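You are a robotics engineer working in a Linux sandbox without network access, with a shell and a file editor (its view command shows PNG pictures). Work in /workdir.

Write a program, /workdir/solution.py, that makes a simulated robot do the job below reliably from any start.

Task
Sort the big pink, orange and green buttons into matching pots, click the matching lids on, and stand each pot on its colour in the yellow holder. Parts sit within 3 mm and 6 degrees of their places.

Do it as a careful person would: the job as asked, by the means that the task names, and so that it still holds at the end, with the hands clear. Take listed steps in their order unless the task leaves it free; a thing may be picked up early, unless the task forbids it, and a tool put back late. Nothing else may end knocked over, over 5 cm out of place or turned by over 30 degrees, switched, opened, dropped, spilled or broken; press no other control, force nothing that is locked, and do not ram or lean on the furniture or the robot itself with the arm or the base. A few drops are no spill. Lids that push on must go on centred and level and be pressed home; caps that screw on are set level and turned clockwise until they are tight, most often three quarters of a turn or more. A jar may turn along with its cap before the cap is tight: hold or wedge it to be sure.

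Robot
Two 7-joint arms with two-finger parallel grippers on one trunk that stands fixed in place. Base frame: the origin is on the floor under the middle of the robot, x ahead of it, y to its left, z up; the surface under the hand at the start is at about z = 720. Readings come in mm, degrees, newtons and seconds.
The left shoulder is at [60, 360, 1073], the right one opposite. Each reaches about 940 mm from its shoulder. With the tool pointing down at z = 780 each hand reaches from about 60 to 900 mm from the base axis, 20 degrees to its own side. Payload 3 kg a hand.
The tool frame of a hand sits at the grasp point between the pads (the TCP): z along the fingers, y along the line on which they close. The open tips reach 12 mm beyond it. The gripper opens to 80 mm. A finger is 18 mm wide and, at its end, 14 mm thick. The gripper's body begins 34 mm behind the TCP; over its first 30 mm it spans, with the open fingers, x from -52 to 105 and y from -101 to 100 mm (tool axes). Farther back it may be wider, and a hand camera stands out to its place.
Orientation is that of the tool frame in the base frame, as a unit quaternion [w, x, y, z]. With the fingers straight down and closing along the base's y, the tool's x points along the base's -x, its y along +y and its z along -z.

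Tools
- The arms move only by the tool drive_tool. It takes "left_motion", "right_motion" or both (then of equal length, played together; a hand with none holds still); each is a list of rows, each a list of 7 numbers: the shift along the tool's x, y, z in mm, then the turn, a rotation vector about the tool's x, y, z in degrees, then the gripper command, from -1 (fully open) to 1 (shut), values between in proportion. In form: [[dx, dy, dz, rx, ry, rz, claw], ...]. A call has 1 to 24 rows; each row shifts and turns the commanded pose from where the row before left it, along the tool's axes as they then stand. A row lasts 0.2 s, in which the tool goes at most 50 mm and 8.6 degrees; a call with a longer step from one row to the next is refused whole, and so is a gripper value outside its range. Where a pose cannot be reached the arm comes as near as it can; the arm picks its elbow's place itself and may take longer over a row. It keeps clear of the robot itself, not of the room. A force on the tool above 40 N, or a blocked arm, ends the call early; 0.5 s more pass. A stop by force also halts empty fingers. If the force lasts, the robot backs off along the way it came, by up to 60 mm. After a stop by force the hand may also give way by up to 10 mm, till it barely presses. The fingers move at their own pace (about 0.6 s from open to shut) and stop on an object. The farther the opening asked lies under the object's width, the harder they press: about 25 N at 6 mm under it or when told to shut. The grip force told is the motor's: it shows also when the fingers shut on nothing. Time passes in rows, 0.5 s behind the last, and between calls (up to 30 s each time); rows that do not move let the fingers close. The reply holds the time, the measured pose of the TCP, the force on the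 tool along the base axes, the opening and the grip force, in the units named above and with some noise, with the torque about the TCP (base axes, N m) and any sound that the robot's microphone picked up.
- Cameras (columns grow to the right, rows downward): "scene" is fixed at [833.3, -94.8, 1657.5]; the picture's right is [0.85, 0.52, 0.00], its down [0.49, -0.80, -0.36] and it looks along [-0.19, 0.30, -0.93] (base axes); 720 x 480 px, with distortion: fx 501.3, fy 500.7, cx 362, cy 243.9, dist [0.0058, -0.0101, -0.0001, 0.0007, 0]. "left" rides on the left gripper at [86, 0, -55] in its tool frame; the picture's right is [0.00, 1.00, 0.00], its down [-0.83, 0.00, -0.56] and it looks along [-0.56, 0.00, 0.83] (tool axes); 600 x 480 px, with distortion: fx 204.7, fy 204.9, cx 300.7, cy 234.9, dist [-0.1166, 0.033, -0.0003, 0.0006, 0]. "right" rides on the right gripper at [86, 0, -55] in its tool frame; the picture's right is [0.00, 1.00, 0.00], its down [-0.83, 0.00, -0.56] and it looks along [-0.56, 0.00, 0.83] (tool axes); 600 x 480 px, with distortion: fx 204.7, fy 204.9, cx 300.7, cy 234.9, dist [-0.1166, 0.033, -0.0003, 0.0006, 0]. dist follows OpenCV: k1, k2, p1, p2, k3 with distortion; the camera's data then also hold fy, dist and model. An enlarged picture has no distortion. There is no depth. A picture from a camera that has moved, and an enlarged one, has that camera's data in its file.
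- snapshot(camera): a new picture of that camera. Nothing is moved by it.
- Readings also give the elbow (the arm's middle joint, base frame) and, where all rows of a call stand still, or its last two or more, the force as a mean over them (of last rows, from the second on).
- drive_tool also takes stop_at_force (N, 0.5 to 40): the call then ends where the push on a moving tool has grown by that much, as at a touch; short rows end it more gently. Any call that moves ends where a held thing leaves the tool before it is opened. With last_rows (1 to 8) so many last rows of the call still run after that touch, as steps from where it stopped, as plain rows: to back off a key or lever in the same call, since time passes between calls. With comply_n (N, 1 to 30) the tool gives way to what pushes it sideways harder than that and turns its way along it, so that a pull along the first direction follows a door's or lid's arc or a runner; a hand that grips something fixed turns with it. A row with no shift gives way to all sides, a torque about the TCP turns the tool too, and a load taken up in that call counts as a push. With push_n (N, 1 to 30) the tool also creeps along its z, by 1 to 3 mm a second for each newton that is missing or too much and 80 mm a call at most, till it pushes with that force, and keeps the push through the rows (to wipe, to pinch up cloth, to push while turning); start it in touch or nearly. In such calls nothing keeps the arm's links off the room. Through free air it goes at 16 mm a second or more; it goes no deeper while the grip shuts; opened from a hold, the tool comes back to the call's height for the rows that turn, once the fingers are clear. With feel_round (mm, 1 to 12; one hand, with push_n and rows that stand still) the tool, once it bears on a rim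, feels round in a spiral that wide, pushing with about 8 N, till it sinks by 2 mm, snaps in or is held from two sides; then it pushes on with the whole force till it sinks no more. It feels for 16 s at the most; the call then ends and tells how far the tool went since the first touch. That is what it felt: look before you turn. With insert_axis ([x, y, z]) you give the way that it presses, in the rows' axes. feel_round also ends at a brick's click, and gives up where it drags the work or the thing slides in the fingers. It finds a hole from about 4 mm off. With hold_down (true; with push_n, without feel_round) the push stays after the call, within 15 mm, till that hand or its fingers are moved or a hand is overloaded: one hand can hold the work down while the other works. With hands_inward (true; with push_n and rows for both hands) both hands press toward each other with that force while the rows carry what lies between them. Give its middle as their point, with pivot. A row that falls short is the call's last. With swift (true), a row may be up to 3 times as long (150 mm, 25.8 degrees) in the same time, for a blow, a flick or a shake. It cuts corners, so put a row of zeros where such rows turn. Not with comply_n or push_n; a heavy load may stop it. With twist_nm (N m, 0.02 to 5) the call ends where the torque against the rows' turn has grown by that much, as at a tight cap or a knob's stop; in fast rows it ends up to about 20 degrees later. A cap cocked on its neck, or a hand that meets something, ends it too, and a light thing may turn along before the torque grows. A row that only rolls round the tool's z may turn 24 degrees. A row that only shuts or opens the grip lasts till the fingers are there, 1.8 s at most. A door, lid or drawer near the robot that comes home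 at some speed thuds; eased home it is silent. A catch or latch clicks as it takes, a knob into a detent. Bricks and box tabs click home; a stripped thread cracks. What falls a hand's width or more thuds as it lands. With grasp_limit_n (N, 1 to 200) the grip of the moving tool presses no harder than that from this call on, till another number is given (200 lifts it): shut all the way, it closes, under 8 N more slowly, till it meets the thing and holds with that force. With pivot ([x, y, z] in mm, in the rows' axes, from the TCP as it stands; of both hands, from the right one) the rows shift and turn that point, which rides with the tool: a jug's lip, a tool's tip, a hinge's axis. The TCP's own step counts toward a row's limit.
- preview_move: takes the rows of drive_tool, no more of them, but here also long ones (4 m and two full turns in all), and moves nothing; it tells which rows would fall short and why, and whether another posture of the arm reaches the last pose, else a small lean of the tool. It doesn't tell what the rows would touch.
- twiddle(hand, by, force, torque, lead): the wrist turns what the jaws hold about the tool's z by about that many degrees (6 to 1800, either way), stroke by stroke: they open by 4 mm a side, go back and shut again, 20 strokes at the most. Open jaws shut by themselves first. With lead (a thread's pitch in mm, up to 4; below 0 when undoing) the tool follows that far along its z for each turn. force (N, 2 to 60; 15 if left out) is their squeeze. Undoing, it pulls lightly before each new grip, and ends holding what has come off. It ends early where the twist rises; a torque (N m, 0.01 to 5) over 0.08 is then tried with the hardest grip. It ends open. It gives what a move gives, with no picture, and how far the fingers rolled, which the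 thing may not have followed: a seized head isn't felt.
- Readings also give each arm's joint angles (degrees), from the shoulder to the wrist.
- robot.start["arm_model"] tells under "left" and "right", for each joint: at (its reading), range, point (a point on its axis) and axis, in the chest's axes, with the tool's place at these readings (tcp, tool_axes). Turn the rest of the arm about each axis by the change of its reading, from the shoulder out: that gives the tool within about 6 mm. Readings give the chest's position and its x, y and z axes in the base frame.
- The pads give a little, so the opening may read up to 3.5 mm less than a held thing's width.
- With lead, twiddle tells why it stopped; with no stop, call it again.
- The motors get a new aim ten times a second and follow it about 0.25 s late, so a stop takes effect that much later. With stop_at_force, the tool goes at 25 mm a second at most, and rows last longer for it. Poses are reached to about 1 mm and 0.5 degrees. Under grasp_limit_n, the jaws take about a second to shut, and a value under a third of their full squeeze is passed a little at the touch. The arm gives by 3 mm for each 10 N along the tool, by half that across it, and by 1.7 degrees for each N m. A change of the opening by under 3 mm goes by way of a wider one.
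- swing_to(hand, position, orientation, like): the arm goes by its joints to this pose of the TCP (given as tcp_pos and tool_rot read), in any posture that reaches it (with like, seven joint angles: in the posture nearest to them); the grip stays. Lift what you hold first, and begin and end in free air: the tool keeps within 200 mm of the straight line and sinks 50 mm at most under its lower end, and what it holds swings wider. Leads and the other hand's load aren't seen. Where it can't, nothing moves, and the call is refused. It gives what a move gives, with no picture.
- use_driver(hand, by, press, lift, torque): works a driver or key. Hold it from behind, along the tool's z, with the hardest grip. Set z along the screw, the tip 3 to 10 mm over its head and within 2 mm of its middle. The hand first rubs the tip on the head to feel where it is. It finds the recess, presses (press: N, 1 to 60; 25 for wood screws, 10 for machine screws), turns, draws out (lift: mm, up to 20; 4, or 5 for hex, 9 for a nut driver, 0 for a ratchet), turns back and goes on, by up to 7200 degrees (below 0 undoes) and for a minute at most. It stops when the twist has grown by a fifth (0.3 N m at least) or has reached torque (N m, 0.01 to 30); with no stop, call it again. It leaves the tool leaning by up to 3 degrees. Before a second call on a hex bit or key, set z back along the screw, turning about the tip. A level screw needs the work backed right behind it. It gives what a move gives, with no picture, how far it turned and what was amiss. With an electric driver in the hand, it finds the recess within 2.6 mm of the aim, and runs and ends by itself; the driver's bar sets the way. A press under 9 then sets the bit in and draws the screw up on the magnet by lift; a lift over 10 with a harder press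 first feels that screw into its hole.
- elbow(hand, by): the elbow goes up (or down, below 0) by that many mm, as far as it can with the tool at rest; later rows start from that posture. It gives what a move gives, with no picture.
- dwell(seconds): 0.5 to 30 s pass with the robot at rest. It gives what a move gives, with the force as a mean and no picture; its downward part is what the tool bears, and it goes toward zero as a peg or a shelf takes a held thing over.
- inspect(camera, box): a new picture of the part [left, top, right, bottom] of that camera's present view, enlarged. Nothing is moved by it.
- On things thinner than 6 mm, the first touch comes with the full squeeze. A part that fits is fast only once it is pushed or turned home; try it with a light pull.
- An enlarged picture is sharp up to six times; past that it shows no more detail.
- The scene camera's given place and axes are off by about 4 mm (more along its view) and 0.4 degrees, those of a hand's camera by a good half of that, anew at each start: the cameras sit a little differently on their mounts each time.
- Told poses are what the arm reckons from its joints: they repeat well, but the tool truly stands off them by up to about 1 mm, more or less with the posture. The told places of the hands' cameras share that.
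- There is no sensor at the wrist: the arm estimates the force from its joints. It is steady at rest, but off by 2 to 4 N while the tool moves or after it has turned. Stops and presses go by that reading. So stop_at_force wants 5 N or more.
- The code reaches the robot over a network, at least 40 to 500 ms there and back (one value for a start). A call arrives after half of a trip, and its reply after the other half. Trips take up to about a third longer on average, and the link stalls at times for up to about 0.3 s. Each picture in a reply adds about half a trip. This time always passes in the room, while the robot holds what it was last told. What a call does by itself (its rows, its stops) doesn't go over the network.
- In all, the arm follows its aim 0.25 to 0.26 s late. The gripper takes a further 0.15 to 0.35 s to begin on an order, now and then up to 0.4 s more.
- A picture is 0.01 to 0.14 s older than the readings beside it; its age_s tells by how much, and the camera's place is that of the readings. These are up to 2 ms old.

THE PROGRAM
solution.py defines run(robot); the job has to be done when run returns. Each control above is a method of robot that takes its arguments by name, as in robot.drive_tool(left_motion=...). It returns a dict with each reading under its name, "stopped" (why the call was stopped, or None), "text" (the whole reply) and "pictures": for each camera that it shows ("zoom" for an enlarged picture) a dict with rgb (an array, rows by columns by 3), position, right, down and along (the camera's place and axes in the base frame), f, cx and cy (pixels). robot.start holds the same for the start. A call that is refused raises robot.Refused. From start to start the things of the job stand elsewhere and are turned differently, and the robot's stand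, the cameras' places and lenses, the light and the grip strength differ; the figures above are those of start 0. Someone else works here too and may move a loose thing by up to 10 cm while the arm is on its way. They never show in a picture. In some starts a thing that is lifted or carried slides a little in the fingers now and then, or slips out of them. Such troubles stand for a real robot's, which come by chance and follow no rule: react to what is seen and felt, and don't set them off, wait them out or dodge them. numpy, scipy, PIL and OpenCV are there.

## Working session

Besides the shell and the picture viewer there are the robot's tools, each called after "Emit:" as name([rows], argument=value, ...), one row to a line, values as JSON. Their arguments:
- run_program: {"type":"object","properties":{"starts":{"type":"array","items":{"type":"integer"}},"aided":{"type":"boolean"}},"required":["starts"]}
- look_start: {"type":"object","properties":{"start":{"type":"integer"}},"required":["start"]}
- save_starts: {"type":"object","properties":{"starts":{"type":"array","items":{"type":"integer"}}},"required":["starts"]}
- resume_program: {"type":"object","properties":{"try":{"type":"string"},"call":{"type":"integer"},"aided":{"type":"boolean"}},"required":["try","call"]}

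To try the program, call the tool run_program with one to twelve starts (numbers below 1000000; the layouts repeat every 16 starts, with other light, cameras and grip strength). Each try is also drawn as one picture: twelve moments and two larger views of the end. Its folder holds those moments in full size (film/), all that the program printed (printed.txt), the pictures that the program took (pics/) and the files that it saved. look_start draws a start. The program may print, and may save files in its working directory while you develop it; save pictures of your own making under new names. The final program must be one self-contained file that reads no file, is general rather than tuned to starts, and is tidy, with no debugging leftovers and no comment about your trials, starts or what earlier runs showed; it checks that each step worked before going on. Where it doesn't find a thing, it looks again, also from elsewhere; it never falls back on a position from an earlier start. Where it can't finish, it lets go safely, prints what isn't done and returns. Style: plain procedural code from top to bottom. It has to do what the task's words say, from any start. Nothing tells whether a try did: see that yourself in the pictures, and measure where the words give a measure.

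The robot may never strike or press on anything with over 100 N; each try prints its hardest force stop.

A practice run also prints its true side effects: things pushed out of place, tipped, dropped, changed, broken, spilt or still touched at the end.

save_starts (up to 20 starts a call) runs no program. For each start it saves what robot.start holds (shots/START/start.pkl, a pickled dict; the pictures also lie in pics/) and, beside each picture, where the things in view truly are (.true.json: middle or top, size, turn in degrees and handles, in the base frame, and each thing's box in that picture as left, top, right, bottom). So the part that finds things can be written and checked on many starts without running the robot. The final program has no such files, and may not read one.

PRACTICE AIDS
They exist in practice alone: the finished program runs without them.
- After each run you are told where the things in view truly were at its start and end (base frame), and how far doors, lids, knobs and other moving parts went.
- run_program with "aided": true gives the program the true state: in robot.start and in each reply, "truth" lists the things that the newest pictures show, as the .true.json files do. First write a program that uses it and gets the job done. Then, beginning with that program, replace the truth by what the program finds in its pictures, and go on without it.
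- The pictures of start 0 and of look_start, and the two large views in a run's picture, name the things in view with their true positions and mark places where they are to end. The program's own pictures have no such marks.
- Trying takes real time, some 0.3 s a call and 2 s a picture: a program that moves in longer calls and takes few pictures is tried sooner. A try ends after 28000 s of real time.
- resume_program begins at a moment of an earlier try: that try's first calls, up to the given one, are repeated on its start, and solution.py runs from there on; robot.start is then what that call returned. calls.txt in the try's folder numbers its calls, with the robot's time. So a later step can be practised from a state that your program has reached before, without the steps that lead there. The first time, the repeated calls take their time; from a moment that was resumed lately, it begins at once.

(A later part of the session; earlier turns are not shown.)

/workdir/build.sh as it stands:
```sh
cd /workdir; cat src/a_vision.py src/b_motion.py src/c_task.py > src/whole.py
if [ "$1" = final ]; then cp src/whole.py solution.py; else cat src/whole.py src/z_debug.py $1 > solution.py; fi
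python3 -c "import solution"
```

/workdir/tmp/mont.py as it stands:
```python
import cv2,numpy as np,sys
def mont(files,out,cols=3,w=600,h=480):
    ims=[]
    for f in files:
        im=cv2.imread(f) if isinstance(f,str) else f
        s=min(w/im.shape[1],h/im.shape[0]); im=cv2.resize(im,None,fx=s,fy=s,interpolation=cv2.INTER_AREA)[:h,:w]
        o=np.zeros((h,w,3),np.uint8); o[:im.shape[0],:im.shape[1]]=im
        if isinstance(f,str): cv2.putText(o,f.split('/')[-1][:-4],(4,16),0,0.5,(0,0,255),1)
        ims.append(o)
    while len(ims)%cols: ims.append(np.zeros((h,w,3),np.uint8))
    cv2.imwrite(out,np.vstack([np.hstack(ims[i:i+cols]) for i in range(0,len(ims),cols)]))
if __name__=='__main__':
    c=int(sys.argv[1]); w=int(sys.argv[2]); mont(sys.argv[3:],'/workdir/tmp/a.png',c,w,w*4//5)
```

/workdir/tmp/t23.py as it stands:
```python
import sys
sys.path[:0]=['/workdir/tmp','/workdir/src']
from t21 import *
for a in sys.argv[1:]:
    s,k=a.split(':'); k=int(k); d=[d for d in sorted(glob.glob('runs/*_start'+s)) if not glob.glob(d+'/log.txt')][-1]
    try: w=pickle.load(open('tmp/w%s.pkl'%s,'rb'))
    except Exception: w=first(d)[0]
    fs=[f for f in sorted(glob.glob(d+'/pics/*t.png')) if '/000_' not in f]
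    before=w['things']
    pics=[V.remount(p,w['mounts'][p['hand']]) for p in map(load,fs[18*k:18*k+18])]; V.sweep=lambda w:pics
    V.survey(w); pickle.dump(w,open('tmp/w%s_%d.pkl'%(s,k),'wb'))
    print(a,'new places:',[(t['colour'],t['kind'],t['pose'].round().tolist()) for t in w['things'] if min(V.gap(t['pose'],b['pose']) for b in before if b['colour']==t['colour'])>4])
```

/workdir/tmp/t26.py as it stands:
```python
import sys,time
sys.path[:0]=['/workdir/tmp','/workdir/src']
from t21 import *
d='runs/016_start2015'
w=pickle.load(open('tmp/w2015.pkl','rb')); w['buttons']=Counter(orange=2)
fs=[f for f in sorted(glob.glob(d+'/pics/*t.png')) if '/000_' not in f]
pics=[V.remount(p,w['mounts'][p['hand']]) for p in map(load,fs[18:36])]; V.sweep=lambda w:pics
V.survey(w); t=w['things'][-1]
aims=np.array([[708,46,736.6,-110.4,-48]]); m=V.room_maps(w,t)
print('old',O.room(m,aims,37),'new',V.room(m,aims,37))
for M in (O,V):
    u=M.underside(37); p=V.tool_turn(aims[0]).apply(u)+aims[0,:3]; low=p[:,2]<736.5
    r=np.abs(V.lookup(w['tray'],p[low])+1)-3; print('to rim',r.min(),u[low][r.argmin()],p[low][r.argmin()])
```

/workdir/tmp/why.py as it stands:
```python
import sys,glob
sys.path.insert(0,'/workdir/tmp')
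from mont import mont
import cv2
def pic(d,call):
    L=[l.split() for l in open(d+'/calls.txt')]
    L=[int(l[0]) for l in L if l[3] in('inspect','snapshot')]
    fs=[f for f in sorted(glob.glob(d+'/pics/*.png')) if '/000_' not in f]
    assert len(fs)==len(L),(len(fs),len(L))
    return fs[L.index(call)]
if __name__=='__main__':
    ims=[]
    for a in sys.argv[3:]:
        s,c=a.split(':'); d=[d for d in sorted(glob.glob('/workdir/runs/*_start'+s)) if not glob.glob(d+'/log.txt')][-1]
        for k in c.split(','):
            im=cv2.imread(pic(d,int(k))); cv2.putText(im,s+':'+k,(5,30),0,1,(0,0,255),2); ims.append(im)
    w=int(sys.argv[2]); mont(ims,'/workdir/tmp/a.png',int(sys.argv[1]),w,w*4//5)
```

View /workdir/tmp/ends019.png

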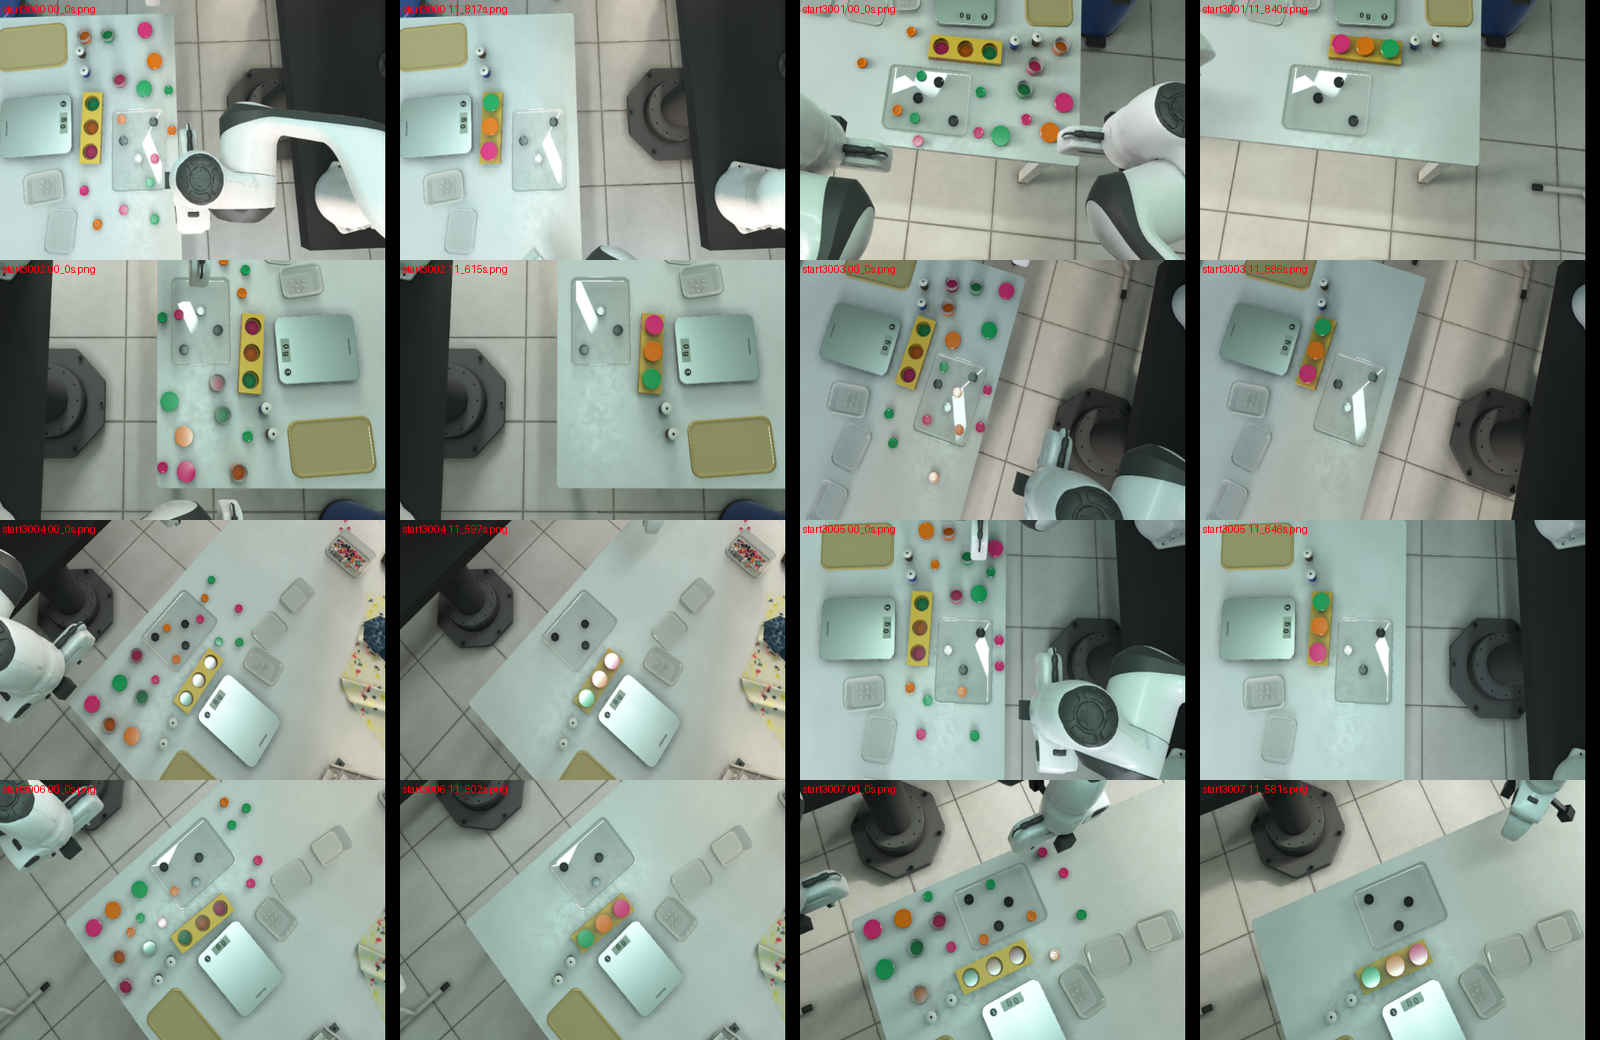

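View /workdir/tmp/ends020.png

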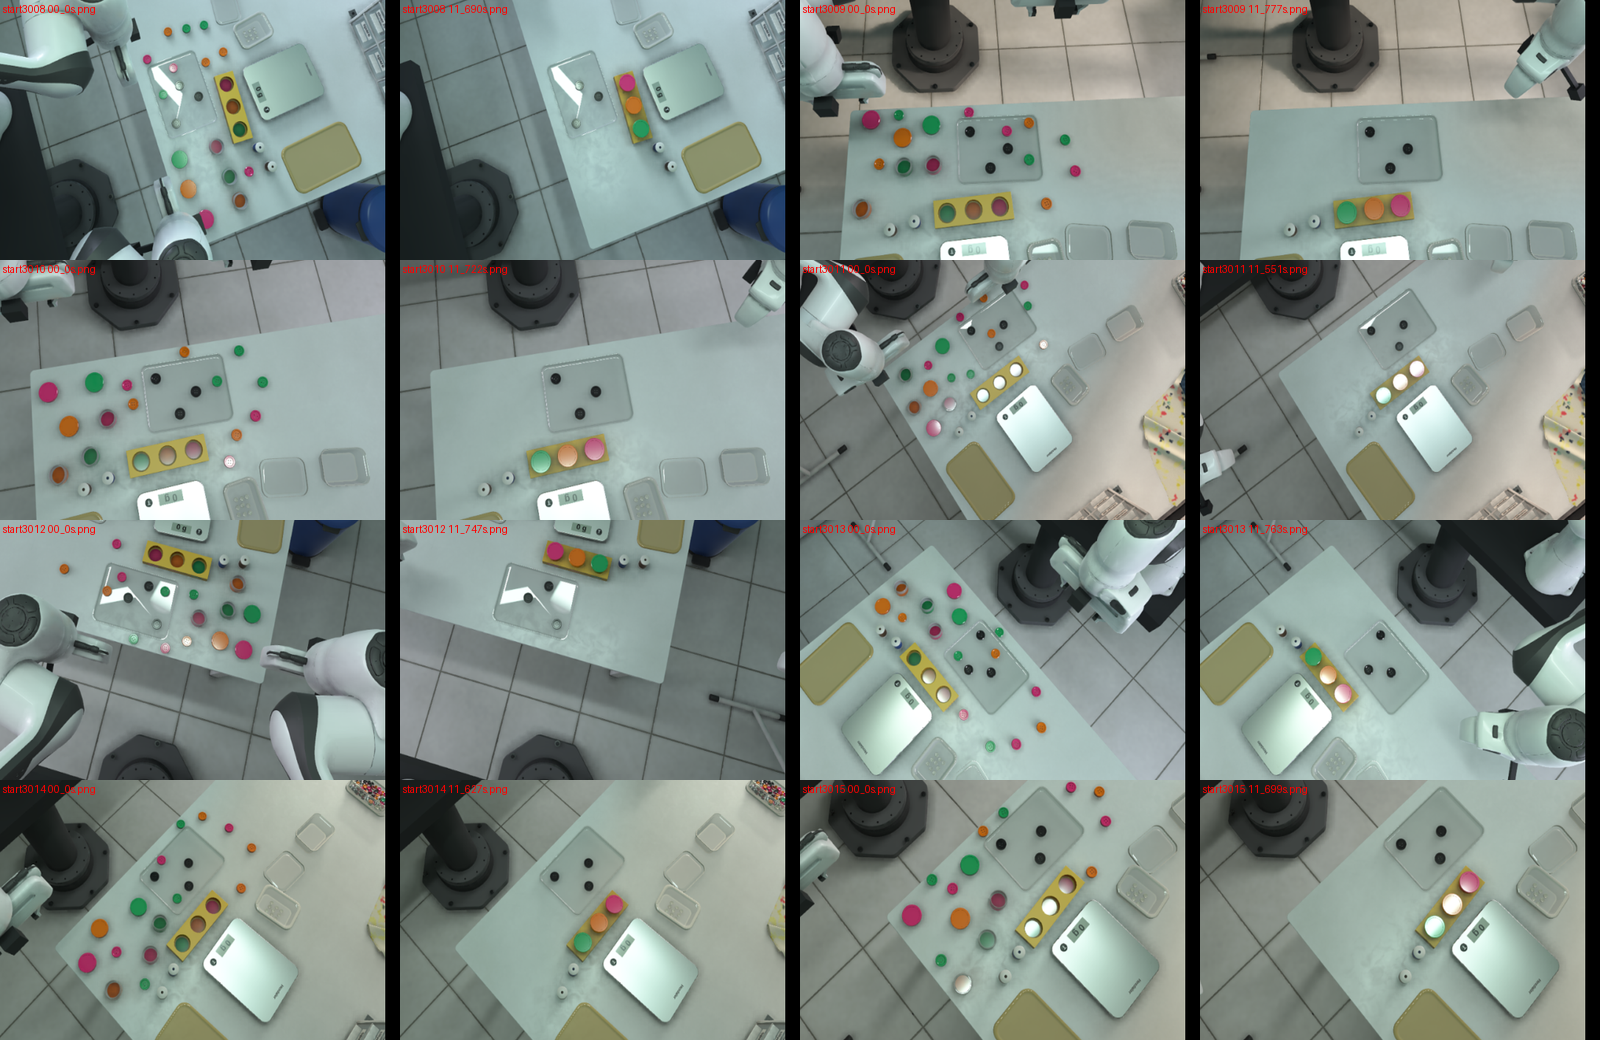

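```bash
cd /workdir && sed -i 's/-110.4/69.6/' tmp/t26.py && python tmp/t26.py; for a in "019_start3000 141 150" "019_start3001 196 207" "019_start3003 119 130" "020_start3009 348 359" "020_start3014 300 311"; do set -- $a; echo $1; sed -n "$2,$3p" runs/$1/calls.txt | awk '{printf "%s:%s%s ",$1,$2,substr($4,1,1)}'; echo; done; (python tmp/t23.py 3000:1 3001:1 3003:1 3003:2 &  python tmp/t23.py 3009:3 3014:3 3015:1; wait); python tmp/why.py 5 320 3000:141,178 3001:196,235 3003:119,158,190 3009:348,387 3014:300,339 3015:32,64
```

```text
old [5.1] new [-3.6]
to rim 5.256783841831162 [-53. -18. -42.] [748.1 102.2 725.3]
to rim -1.8491042625579142 [-53.  -10.8 -42. ] [741.4 104.7 725.3]
019_start3000
141:264.4i 142:266.3d 143:269.9d 144:271.3d 145:272.6d 146:274.4d 147:275.9d 148:278.1d 149:282.2d 150:282.6s 
019_start3001
196:387.0i 197:388.4d 198:389.6d 199:390.8d 200:394.5d 201:395.9d 202:397.3d 203:399.1d 204:400.7d 205:404.8d 206:408.2d 207:408.5s 
019_start3003
119:238.3i 120:239.8d 121:241.1d 122:245.2d 123:246.7d 124:248.6d 125:251.9d 126:253.3d 127:255.0d 128:259.3d 129:265.1d 130:265.5s 
020_start3009
348:614.9i 349:616.9d 350:617.9d 351:620.8d 352:622.7d 353:625.3d 354:626.9d 355:628.1d 356:631.5d 357:637.0d 358:637.9d 359:638.2s 
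020_start3014
300:469.0i 301:470.7d 302:471.7d 303:474.4d 304:476.2d 305:478.4d 306:479.8d 307:481.0d 308:485.1d 309:490.5d 310:491.5d 311:491.6s 
3009:3 new places: [('orange', 'closed', [838.0, -150.0, 720.0, 0.0, 0.0])]
3014:3 new places: []
3015:1 new places: [('pink', 'button', [711.0, -61.0, 720.0, 0.0, 0.0])]
3000:1 new places: [('green', 'button', [598.0, 268.0, 724.0, 0.0, 0.0])]
3001:1 new places: [('orange', 'button', [646.0, 72.0, 720.0, 0.0, 0.0])]
3003:1 new places: [('pink', 'button', [695.0, -64.0, 720.0, 0.0, 0.0])]
3003:2 new places: [('pink', 'button', [647.0, -41.0, 720.0, 0.0, 0.0])]
```

View /workdir/tmp/a.png

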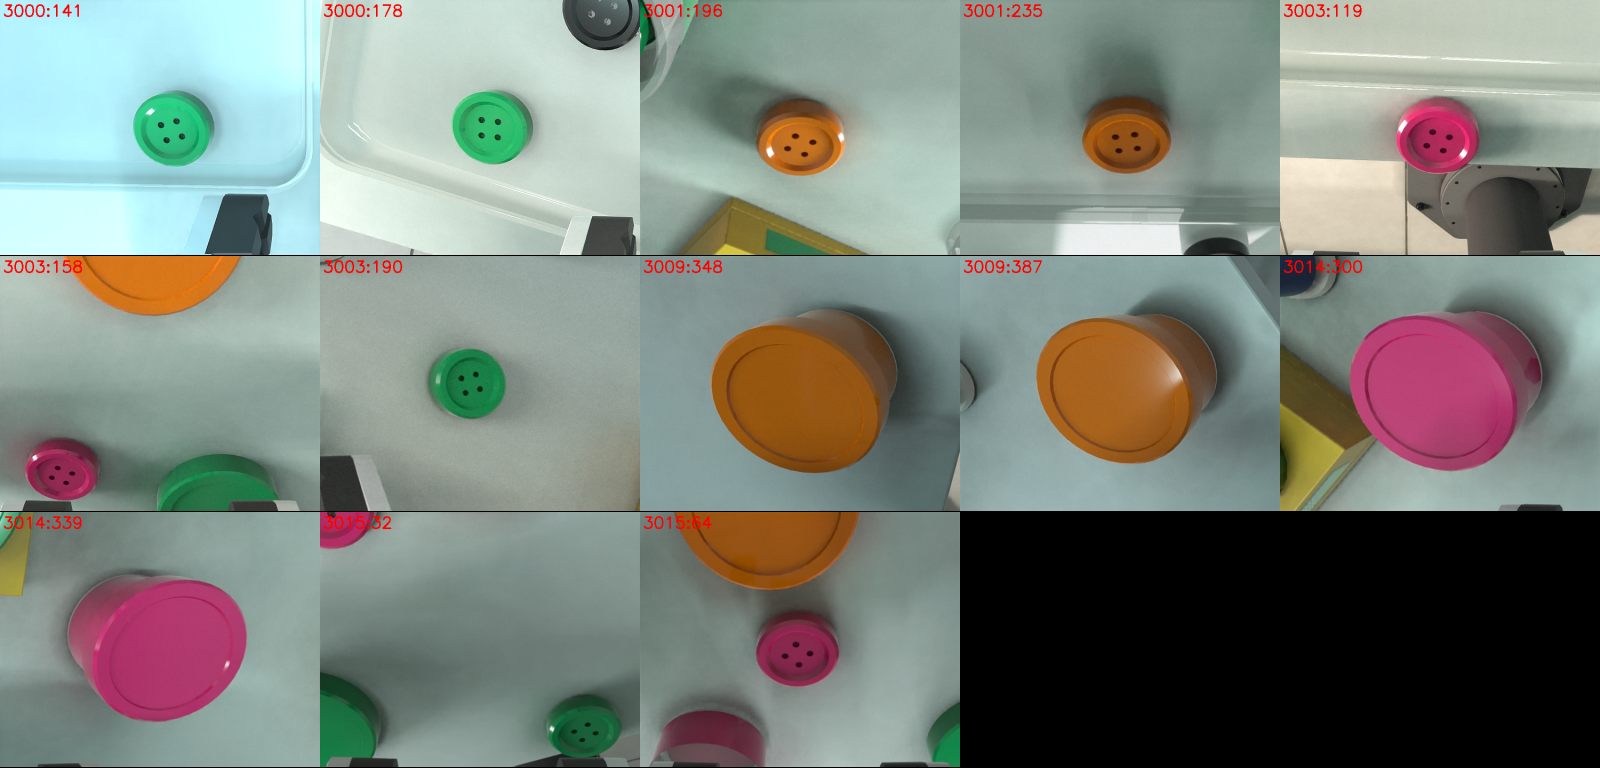

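```bash
cd /workdir && cat > solution.py <<'EOF'
def run(robot):
    s = robot.start
    print(s["stopped"], s.get("heard"), s["left_gripper_width"], s["right_gripper_width"], s["left_tcp_pos"], s["right_tcp_pos"])
EOF
```

```text
(no output)
```

Emit:
resume_program(try="020_start3009", call=353, aided=true)

```text
start 3009: the program ran to its end; ended at 625 s after 0 calls; force stops 0; side effects: none; picture: runs/021_start3009/film.png
truly, at the start (base frame, mm): pot holder middle [848.0, 139.0, 730.0], turned -86.0 degrees; coat button middle [639.0, 306.0, 728.0], turned 120.0 degrees; coat button middle [766.0, 418.0, 724.0], turned -120.0 degrees; coat button middle [601.0, -61.0, 724.0], turned -25.0 degrees; coat button middle [687.0, 402.0, 724.0], turned -168.0 degrees; coat button middle [727.0, -110.0, 724.0], turned 78.0 degrees; coat button middle [602.0, 139.0, 724.0], turned 138.0 degrees; coat button middle [658.0, 242.0, 728.0], turned -113.0 degrees; coat button middle [841.0, 330.0, 724.0], turned 110.0 degrees; coat button middle [734.0, 296.0, 728.0], turned -126.0 degrees; button pot middle [737.0, 36.0, 735.0], turned -123.0 degrees; button pot middle [834.0, -148.0, 735.0], turned 111.0 degrees; button pot middle [739.0, -42.0, 735.0], turned -59.0 degrees; pot lid middle [611.0, -139.0, 725.0], turned -96.0 degrees; pot lid middle [662.0, -48.0, 725.0], turned -84.0 degrees; pot lid middle [632.0, 32.0, 725.0], turned -96.0 degrees
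truly, at the end (base frame, mm): pot holder middle [849.0, 139.0, 730.0], turned -86.0 degrees; coat button middle [838.0, -149.0, 743.0], turned 92.0 degrees; coat button middle [845.0, 207.0, 748.0], turned -118.0 degrees; coat button middle [855.0, 74.0, 733.0], turned 3.0 degrees; coat button middle [854.0, 73.0, 748.0], turned -144.0 degrees; coat button middle [840.0, -149.0, 728.0], turned 63.0 degrees; coat button middle [844.0, 206.0, 733.0], turned 143.0 degrees; coat button middle [843.0, 203.0, 740.0], turned -111.0 degrees; coat button middle [839.0, -150.0, 735.0], turned 107.0 degrees; coat button middle [854.0, 71.0, 740.0], turned -106.0 degrees; button pot middle [845.0, 207.0, 740.0], turned -120.0 degrees; button pot middle [839.0, -150.0, 735.0], turned 101.0 degrees; button pot middle [854.0, 71.0, 740.0], turned -36.0 degrees; pot lid middle [845.0, 207.0, 754.0], turned -97.0 degrees; pot lid middle [839.0, -150.0, 749.0], turned -93.0 degrees; pot lid middle [854.0, 71.0, 754.0], turned -74.0 degrees
stopped in row 5 (right hand): the held thing left the tool; the commanded pose is now the measured one None 60.2 0.0 [599.3, 519.8, 918.8] [834.6, -148.1, 807.3]
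```

Emit:
resume_program(try="020_start3014", call=305, aided=true)

```text
start 3014: the program ran to its end; ended at 478 s after 0 calls; force stops 0; side effects: none; picture: runs/022_start3014/film.png
truly, at the start (base frame, mm): pot holder middle [792.0, 74.0, 730.0], turned -89.0 degrees; coat button middle [585.0, 337.0, 724.0], turned -42.0 degrees; coat button middle [671.0, -134.0, 724.0], turned -99.0 degrees; coat button middle [785.0, -136.0, 724.0], turned 169.0 degrees; coat button middle [551.0, 269.0, 724.0], turned -96.0 degrees; coat button middle [767.0, 364.0, 724.0], turned -18.0 degrees; coat button middle [587.0, 140.0, 728.0], turned 84.0 degrees; coat button middle [674.0, 366.0, 724.0], turned 53.0 degrees; coat button middle [820.0, 244.0, 724.0], turned -119.0 degrees; coat button middle [699.0, 89.0, 728.0], turned -6.0 degrees; button pot middle [747.0, -75.0, 735.0], turned 7.0 degrees; button pot middle [734.0, -204.0, 735.0], turned -140.0 degrees; button pot middle [710.0, 3.0, 735.0], turned 126.0 degrees; pot lid middle [631.0, -209.0, 725.0], turned 44.0 degrees; pot lid middle [590.0, -125.0, 725.0], turned -157.0 degrees; pot lid middle [631.0, -6.0, 725.0], turned 71.0 degrees
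truly, at the end (base frame, mm): pot holder middle [792.0, 74.0, 730.0], turned -89.0 degrees; coat button middle [739.0, -201.0, 735.0], turned -160.0 degrees; coat button middle [749.0, -75.0, 728.0], turned -92.0 degrees; coat button middle [795.0, 5.0, 740.0], turned 179.0 degrees; coat button middle [793.0, 10.0, 748.0], turned -103.0 degrees; coat button middle [737.0, -206.0, 743.0], turned -119.0 degrees; coat button middle [751.0, -74.0, 735.0], turned 86.0 degrees; coat button middle [745.0, -75.0, 743.0], turned 55.0 degrees; coat button middle [736.0, -206.0, 728.0], turned 162.0 degrees; coat button middle [794.0, 4.0, 733.0], turned -9.0 degrees; button pot middle [748.0, -75.0, 735.0], turned 9.0 degrees; button pot middle [735.0, -204.0, 735.0], turned -140.0 degrees; button pot middle [794.0, 6.0, 740.0], turned 124.0 degrees; pot lid middle [748.0, -75.0, 749.0], turned 48.0 degrees; pot lid middle [735.0, -204.0, 749.0], turned -156.0 degrees; pot lid middle [794.0, 6.0, 754.0], turned 73.0 degrees
stopped in row 5 (left hand): the held thing left the tool; the commanded pose is now the measured one None 0.0 60.2 [749.6, -74.8, 807.3] [601.0, -520.3, 918.0]
```

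Emit:
resume_program(try="019_start3000", call=146, aided=true)

```text
start 3000: the program ran to its end; ended at 274 s after 0 calls; force stops 0; side effects: none; picture: runs/023_start3000/film.png
truly, at the start (base frame, mm): pot holder middle [798.0, 150.0, 730.0], turned -91.0 degrees; coat button middle [778.0, 412.0, 724.0], turned -140.0 degrees; coat button middle [604.0, 242.0, 728.0], turned -56.0 degrees; coat button middle [556.0, 46.0, 724.0], turned 104.0 degrees; coat button middle [608.0, 404.0, 724.0], turned -73.0 degrees; coat button middle [706.0, 129.0, 728.0], turned -138.0 degrees; coat button middle [700.0, 377.0, 724.0], turned -179.0 degrees; coat button middle [819.0, 323.0, 724.0], turned -60.0 degrees; coat button middle [548.0, 165.0, 724.0], turned 15.0 degrees; coat button middle [620.0, 307.0, 728.0], turned 15.0 degrees; button pot middle [712.0, 13.0, 735.0], turned -167.0 degrees; button pot middle [827.0, -126.0, 735.0], turned 172.0 degrees; button pot middle [751.0, -127.0, 735.0], turned -132.0 degrees; pot lid middle [628.0, -143.0, 725.0], turned -97.0 degrees; pot lid middle [599.0, -44.0, 725.0], turned -70.0 degrees; pot lid middle [634.0, 40.0, 725.0], turned -85.0 degrees
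truly, at the end (base frame, mm): pot holder middle [798.0, 150.0, 730.0], turned -91.0 degrees; coat button middle [778.0, 412.0, 724.0], turned -140.0 degrees; coat button middle [710.0, 16.0, 728.0], turned -55.0 degrees; coat button middle [756.0, -127.0, 728.0], turned 101.0 degrees; coat button middle [608.0, 404.0, 724.0], turned -73.0 degrees; coat button middle [828.0, -130.0, 728.0], turned -166.0 degrees; coat button middle [713.0, 13.0, 743.0], turned -175.0 degrees; coat button middle [709.0, 15.0, 735.0], turned -58.0 degrees; coat button middle [827.0, -131.0, 735.0], turned 58.0 degrees; coat button middle [598.0, 268.0, 728.0], turned 12.0 degrees; button pot middle [712.0, 13.0, 735.0], turned -167.0 degrees; button pot middle [827.0, -126.0, 735.0], turned 172.0 degrees; button pot middle [751.0, -127.0, 735.0], turned -132.0 degrees; pot lid middle [628.0, -143.0, 725.0], turned -97.0 degrees; pot lid middle [599.0, -44.0, 725.0], turned -70.0 degrees; pot lid middle [634.0, 40.0, 725.0], turned -85.0 degrees
None None 37.0 37.3 [619.3, 308.5, 787.6] [600.1, -521.1, 919.9]
```

Emit:
resume_program(try="019_start3001", call=203, aided=true)

```text
start 3001: the program ran to its end; ended at 399 s after 0 calls; force stops 0; side effects: none; picture: runs/024_start3001/film.png
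truly, at the start (base frame, mm): pot holder middle [792.0, 125.0, 730.0], turned -90.0 degrees; coat button middle [832.0, 285.0, 724.0], turned -151.0 degrees; coat button middle [584.0, 69.0, 724.0], turned -96.0 degrees; coat button middle [712.0, 240.0, 728.0], turned 0.0 degrees; coat button middle [687.0, 73.0, 724.0], turned -129.0 degrees; coat button middle [732.0, 410.0, 724.0], turned 72.0 degrees; coat button middle [630.0, -55.0, 724.0], turned 54.0 degrees; coat button middle [548.0, 227.0, 724.0], turned -68.0 degrees; coat button middle [617.0, 292.0, 728.0], turned -119.0 degrees; coat button middle [602.0, 243.0, 728.0], turned -15.0 degrees; button pot middle [766.0, -70.0, 735.0], turned -178.0 degrees; button pot middle [827.0, -140.0, 735.0], turned -67.0 degrees; button pot middle [702.0, -44.0, 735.0], turned -83.0 degrees; pot lid middle [682.0, -154.0, 725.0], turned -137.0 degrees; pot lid middle [603.0, -119.0, 725.0], turned 85.0 degrees; pot lid middle [582.0, 10.0, 725.0], turned -1.0 degrees
truly, at the end (base frame, mm): pot holder middle [792.0, 125.0, 730.0], turned -90.0 degrees; coat button middle [827.0, -142.0, 728.0], turned -155.0 degrees; coat button middle [768.0, -66.0, 735.0], turned -96.0 degrees; coat button middle [703.0, -47.0, 735.0], turned 6.0 degrees; coat button middle [703.0, -40.0, 728.0], turned -130.0 degrees; coat button middle [644.0, 72.0, 724.0], turned 10.0 degrees; coat button middle [767.0, -68.0, 728.0], turned 54.0 degrees; coat button middle [765.0, -70.0, 743.0], turned -66.0 degrees; coat button middle [826.0, -142.0, 735.0], turned -153.0 degrees; coat button middle [704.0, -42.0, 743.0], turned -16.0 degrees; button pot middle [766.0, -70.0, 735.0], turned -178.0 degrees; button pot middle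 [827.0, -140.0, 735.0], turned -67.0 degrees; button pot middle [702.0, -44.0, 735.0], turned -83.0 degrees; pot lid middle [682.0, -154.0, 725.0], turned -137.0 degrees; pot lid middle [603.0, -119.0, 725.0], turned 85.0 degrees; pot lid middle [582.0, 10.0, 725.0], turned -1.0 degrees
None None 36.5 37.1 [601.3, 520.6, 920.1] [720.4, 26.2, 787.1]
```

Emit:
resume_program(try="019_start3003", call=125, aided=true)

```text
start 3003: the program ran to its end; ended at 252 s after 0 calls; force stops 0; side effects: none; picture: runs/025_start3003/film.png
truly, at the start (base frame, mm): pot holder middle [842.0, 25.0, 730.0], turned -90.0 degrees; coat button middle [683.0, 322.0, 724.0], turned -106.0 degrees; coat button middle [604.0, 59.0, 724.0], turned -116.0 degrees; coat button middle [825.0, 278.0, 724.0], turned -54.0 degrees; coat button middle [863.0, 210.0, 724.0], turned 34.0 degrees; coat button middle [652.0, 186.0, 728.0], turned -112.0 degrees; coat button middle [595.0, 161.0, 724.0], turned -18.0 degrees; coat button middle [750.0, 191.0, 728.0], turned -45.0 degrees; coat button middle [688.0, 93.0, 728.0], turned 36.0 degrees; coat button middle [749.0, 39.0, 728.0], turned -6.0 degrees; button pot middle [802.0, -201.0, 735.0], turned -2.0 degrees; button pot middle [790.0, -128.0, 735.0], turned 133.0 degrees; button pot middle [725.0, -215.0, 735.0], turned -24.0 degrees; pot lid middle [630.0, -237.0, 725.0], turned 127.0 degrees; pot lid middle [747.0, -43.0, 725.0], turned 75.0 degrees; pot lid middle [648.0, -105.0, 725.0], turned 71.0 degrees
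truly, at the end (base frame, mm): pot holder middle [842.0, 25.0, 730.0], turned -90.0 degrees; coat button middle [683.0, 322.0, 724.0], turned -106.0 degrees; coat button middle [803.0, -202.0, 728.0], turned -118.0 degrees; coat button middle [825.0, 278.0, 724.0], turned -54.0 degrees; coat button middle [863.0, 210.0, 724.0], turned 34.0 degrees; coat button middle [794.0, -126.0, 735.0], turned -112.0 degrees; coat button middle [694.0, -63.0, 724.0], turned -10.0 degrees; coat button middle [806.0, -204.0, 735.0], turned -60.0 degrees; coat button middle [793.0, -124.0, 728.0], turned 23.0 degrees; coat button middle [726.0, -216.0, 728.0], turned -18.0 degrees; button pot middle [802.0, -201.0, 735.0], turned -2.0 degrees; button pot middle [790.0, -128.0, 735.0], turned 133.0 degrees; button pot middle [725.0, -215.0, 735.0], turned -24.0 degrees; pot lid middle [630.0, -237.0, 725.0], turned 127.0 degrees; pot lid middle [747.0, -43.0, 725.0], turned 75.0 degrees; pot lid middle [648.0, -105.0, 725.0], turned 71.0 degrees
stopped in row 12 (right hand): the held thing left the tool; the commanded pose is now the measured one None 37.3 0.0 [600.0, 518.4, 919.9] [701.3, -78.8, 788.9]
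```

```bash
cd /workdir && sh build.sh final && cmp solution.py tmp/final_v2.py && cmp solution.py runs/020_start3015/solution.py && cmp solution.py runs/019_start3000/solution.py && echo same; grep -nE "open\(|pickle|truth|imwrite|print\(|start ?[0-9]|trial|debug" solution.py; wc -l solution.py
```

```text
same
135:def footprint(thing, spare):
297:            shares[levels < top] *= ~footprint(thing, 3)
466:        taken[footprint(thing, 8)] = 0
846:            under = footprint(thing, 1)
1303:    print("Not done: " + "; ".join(undone) if undone else "Done: all pots are filled, closed and in the holder.")
1311:        print("A move was refused:", refusal)
1318 solution.py
```

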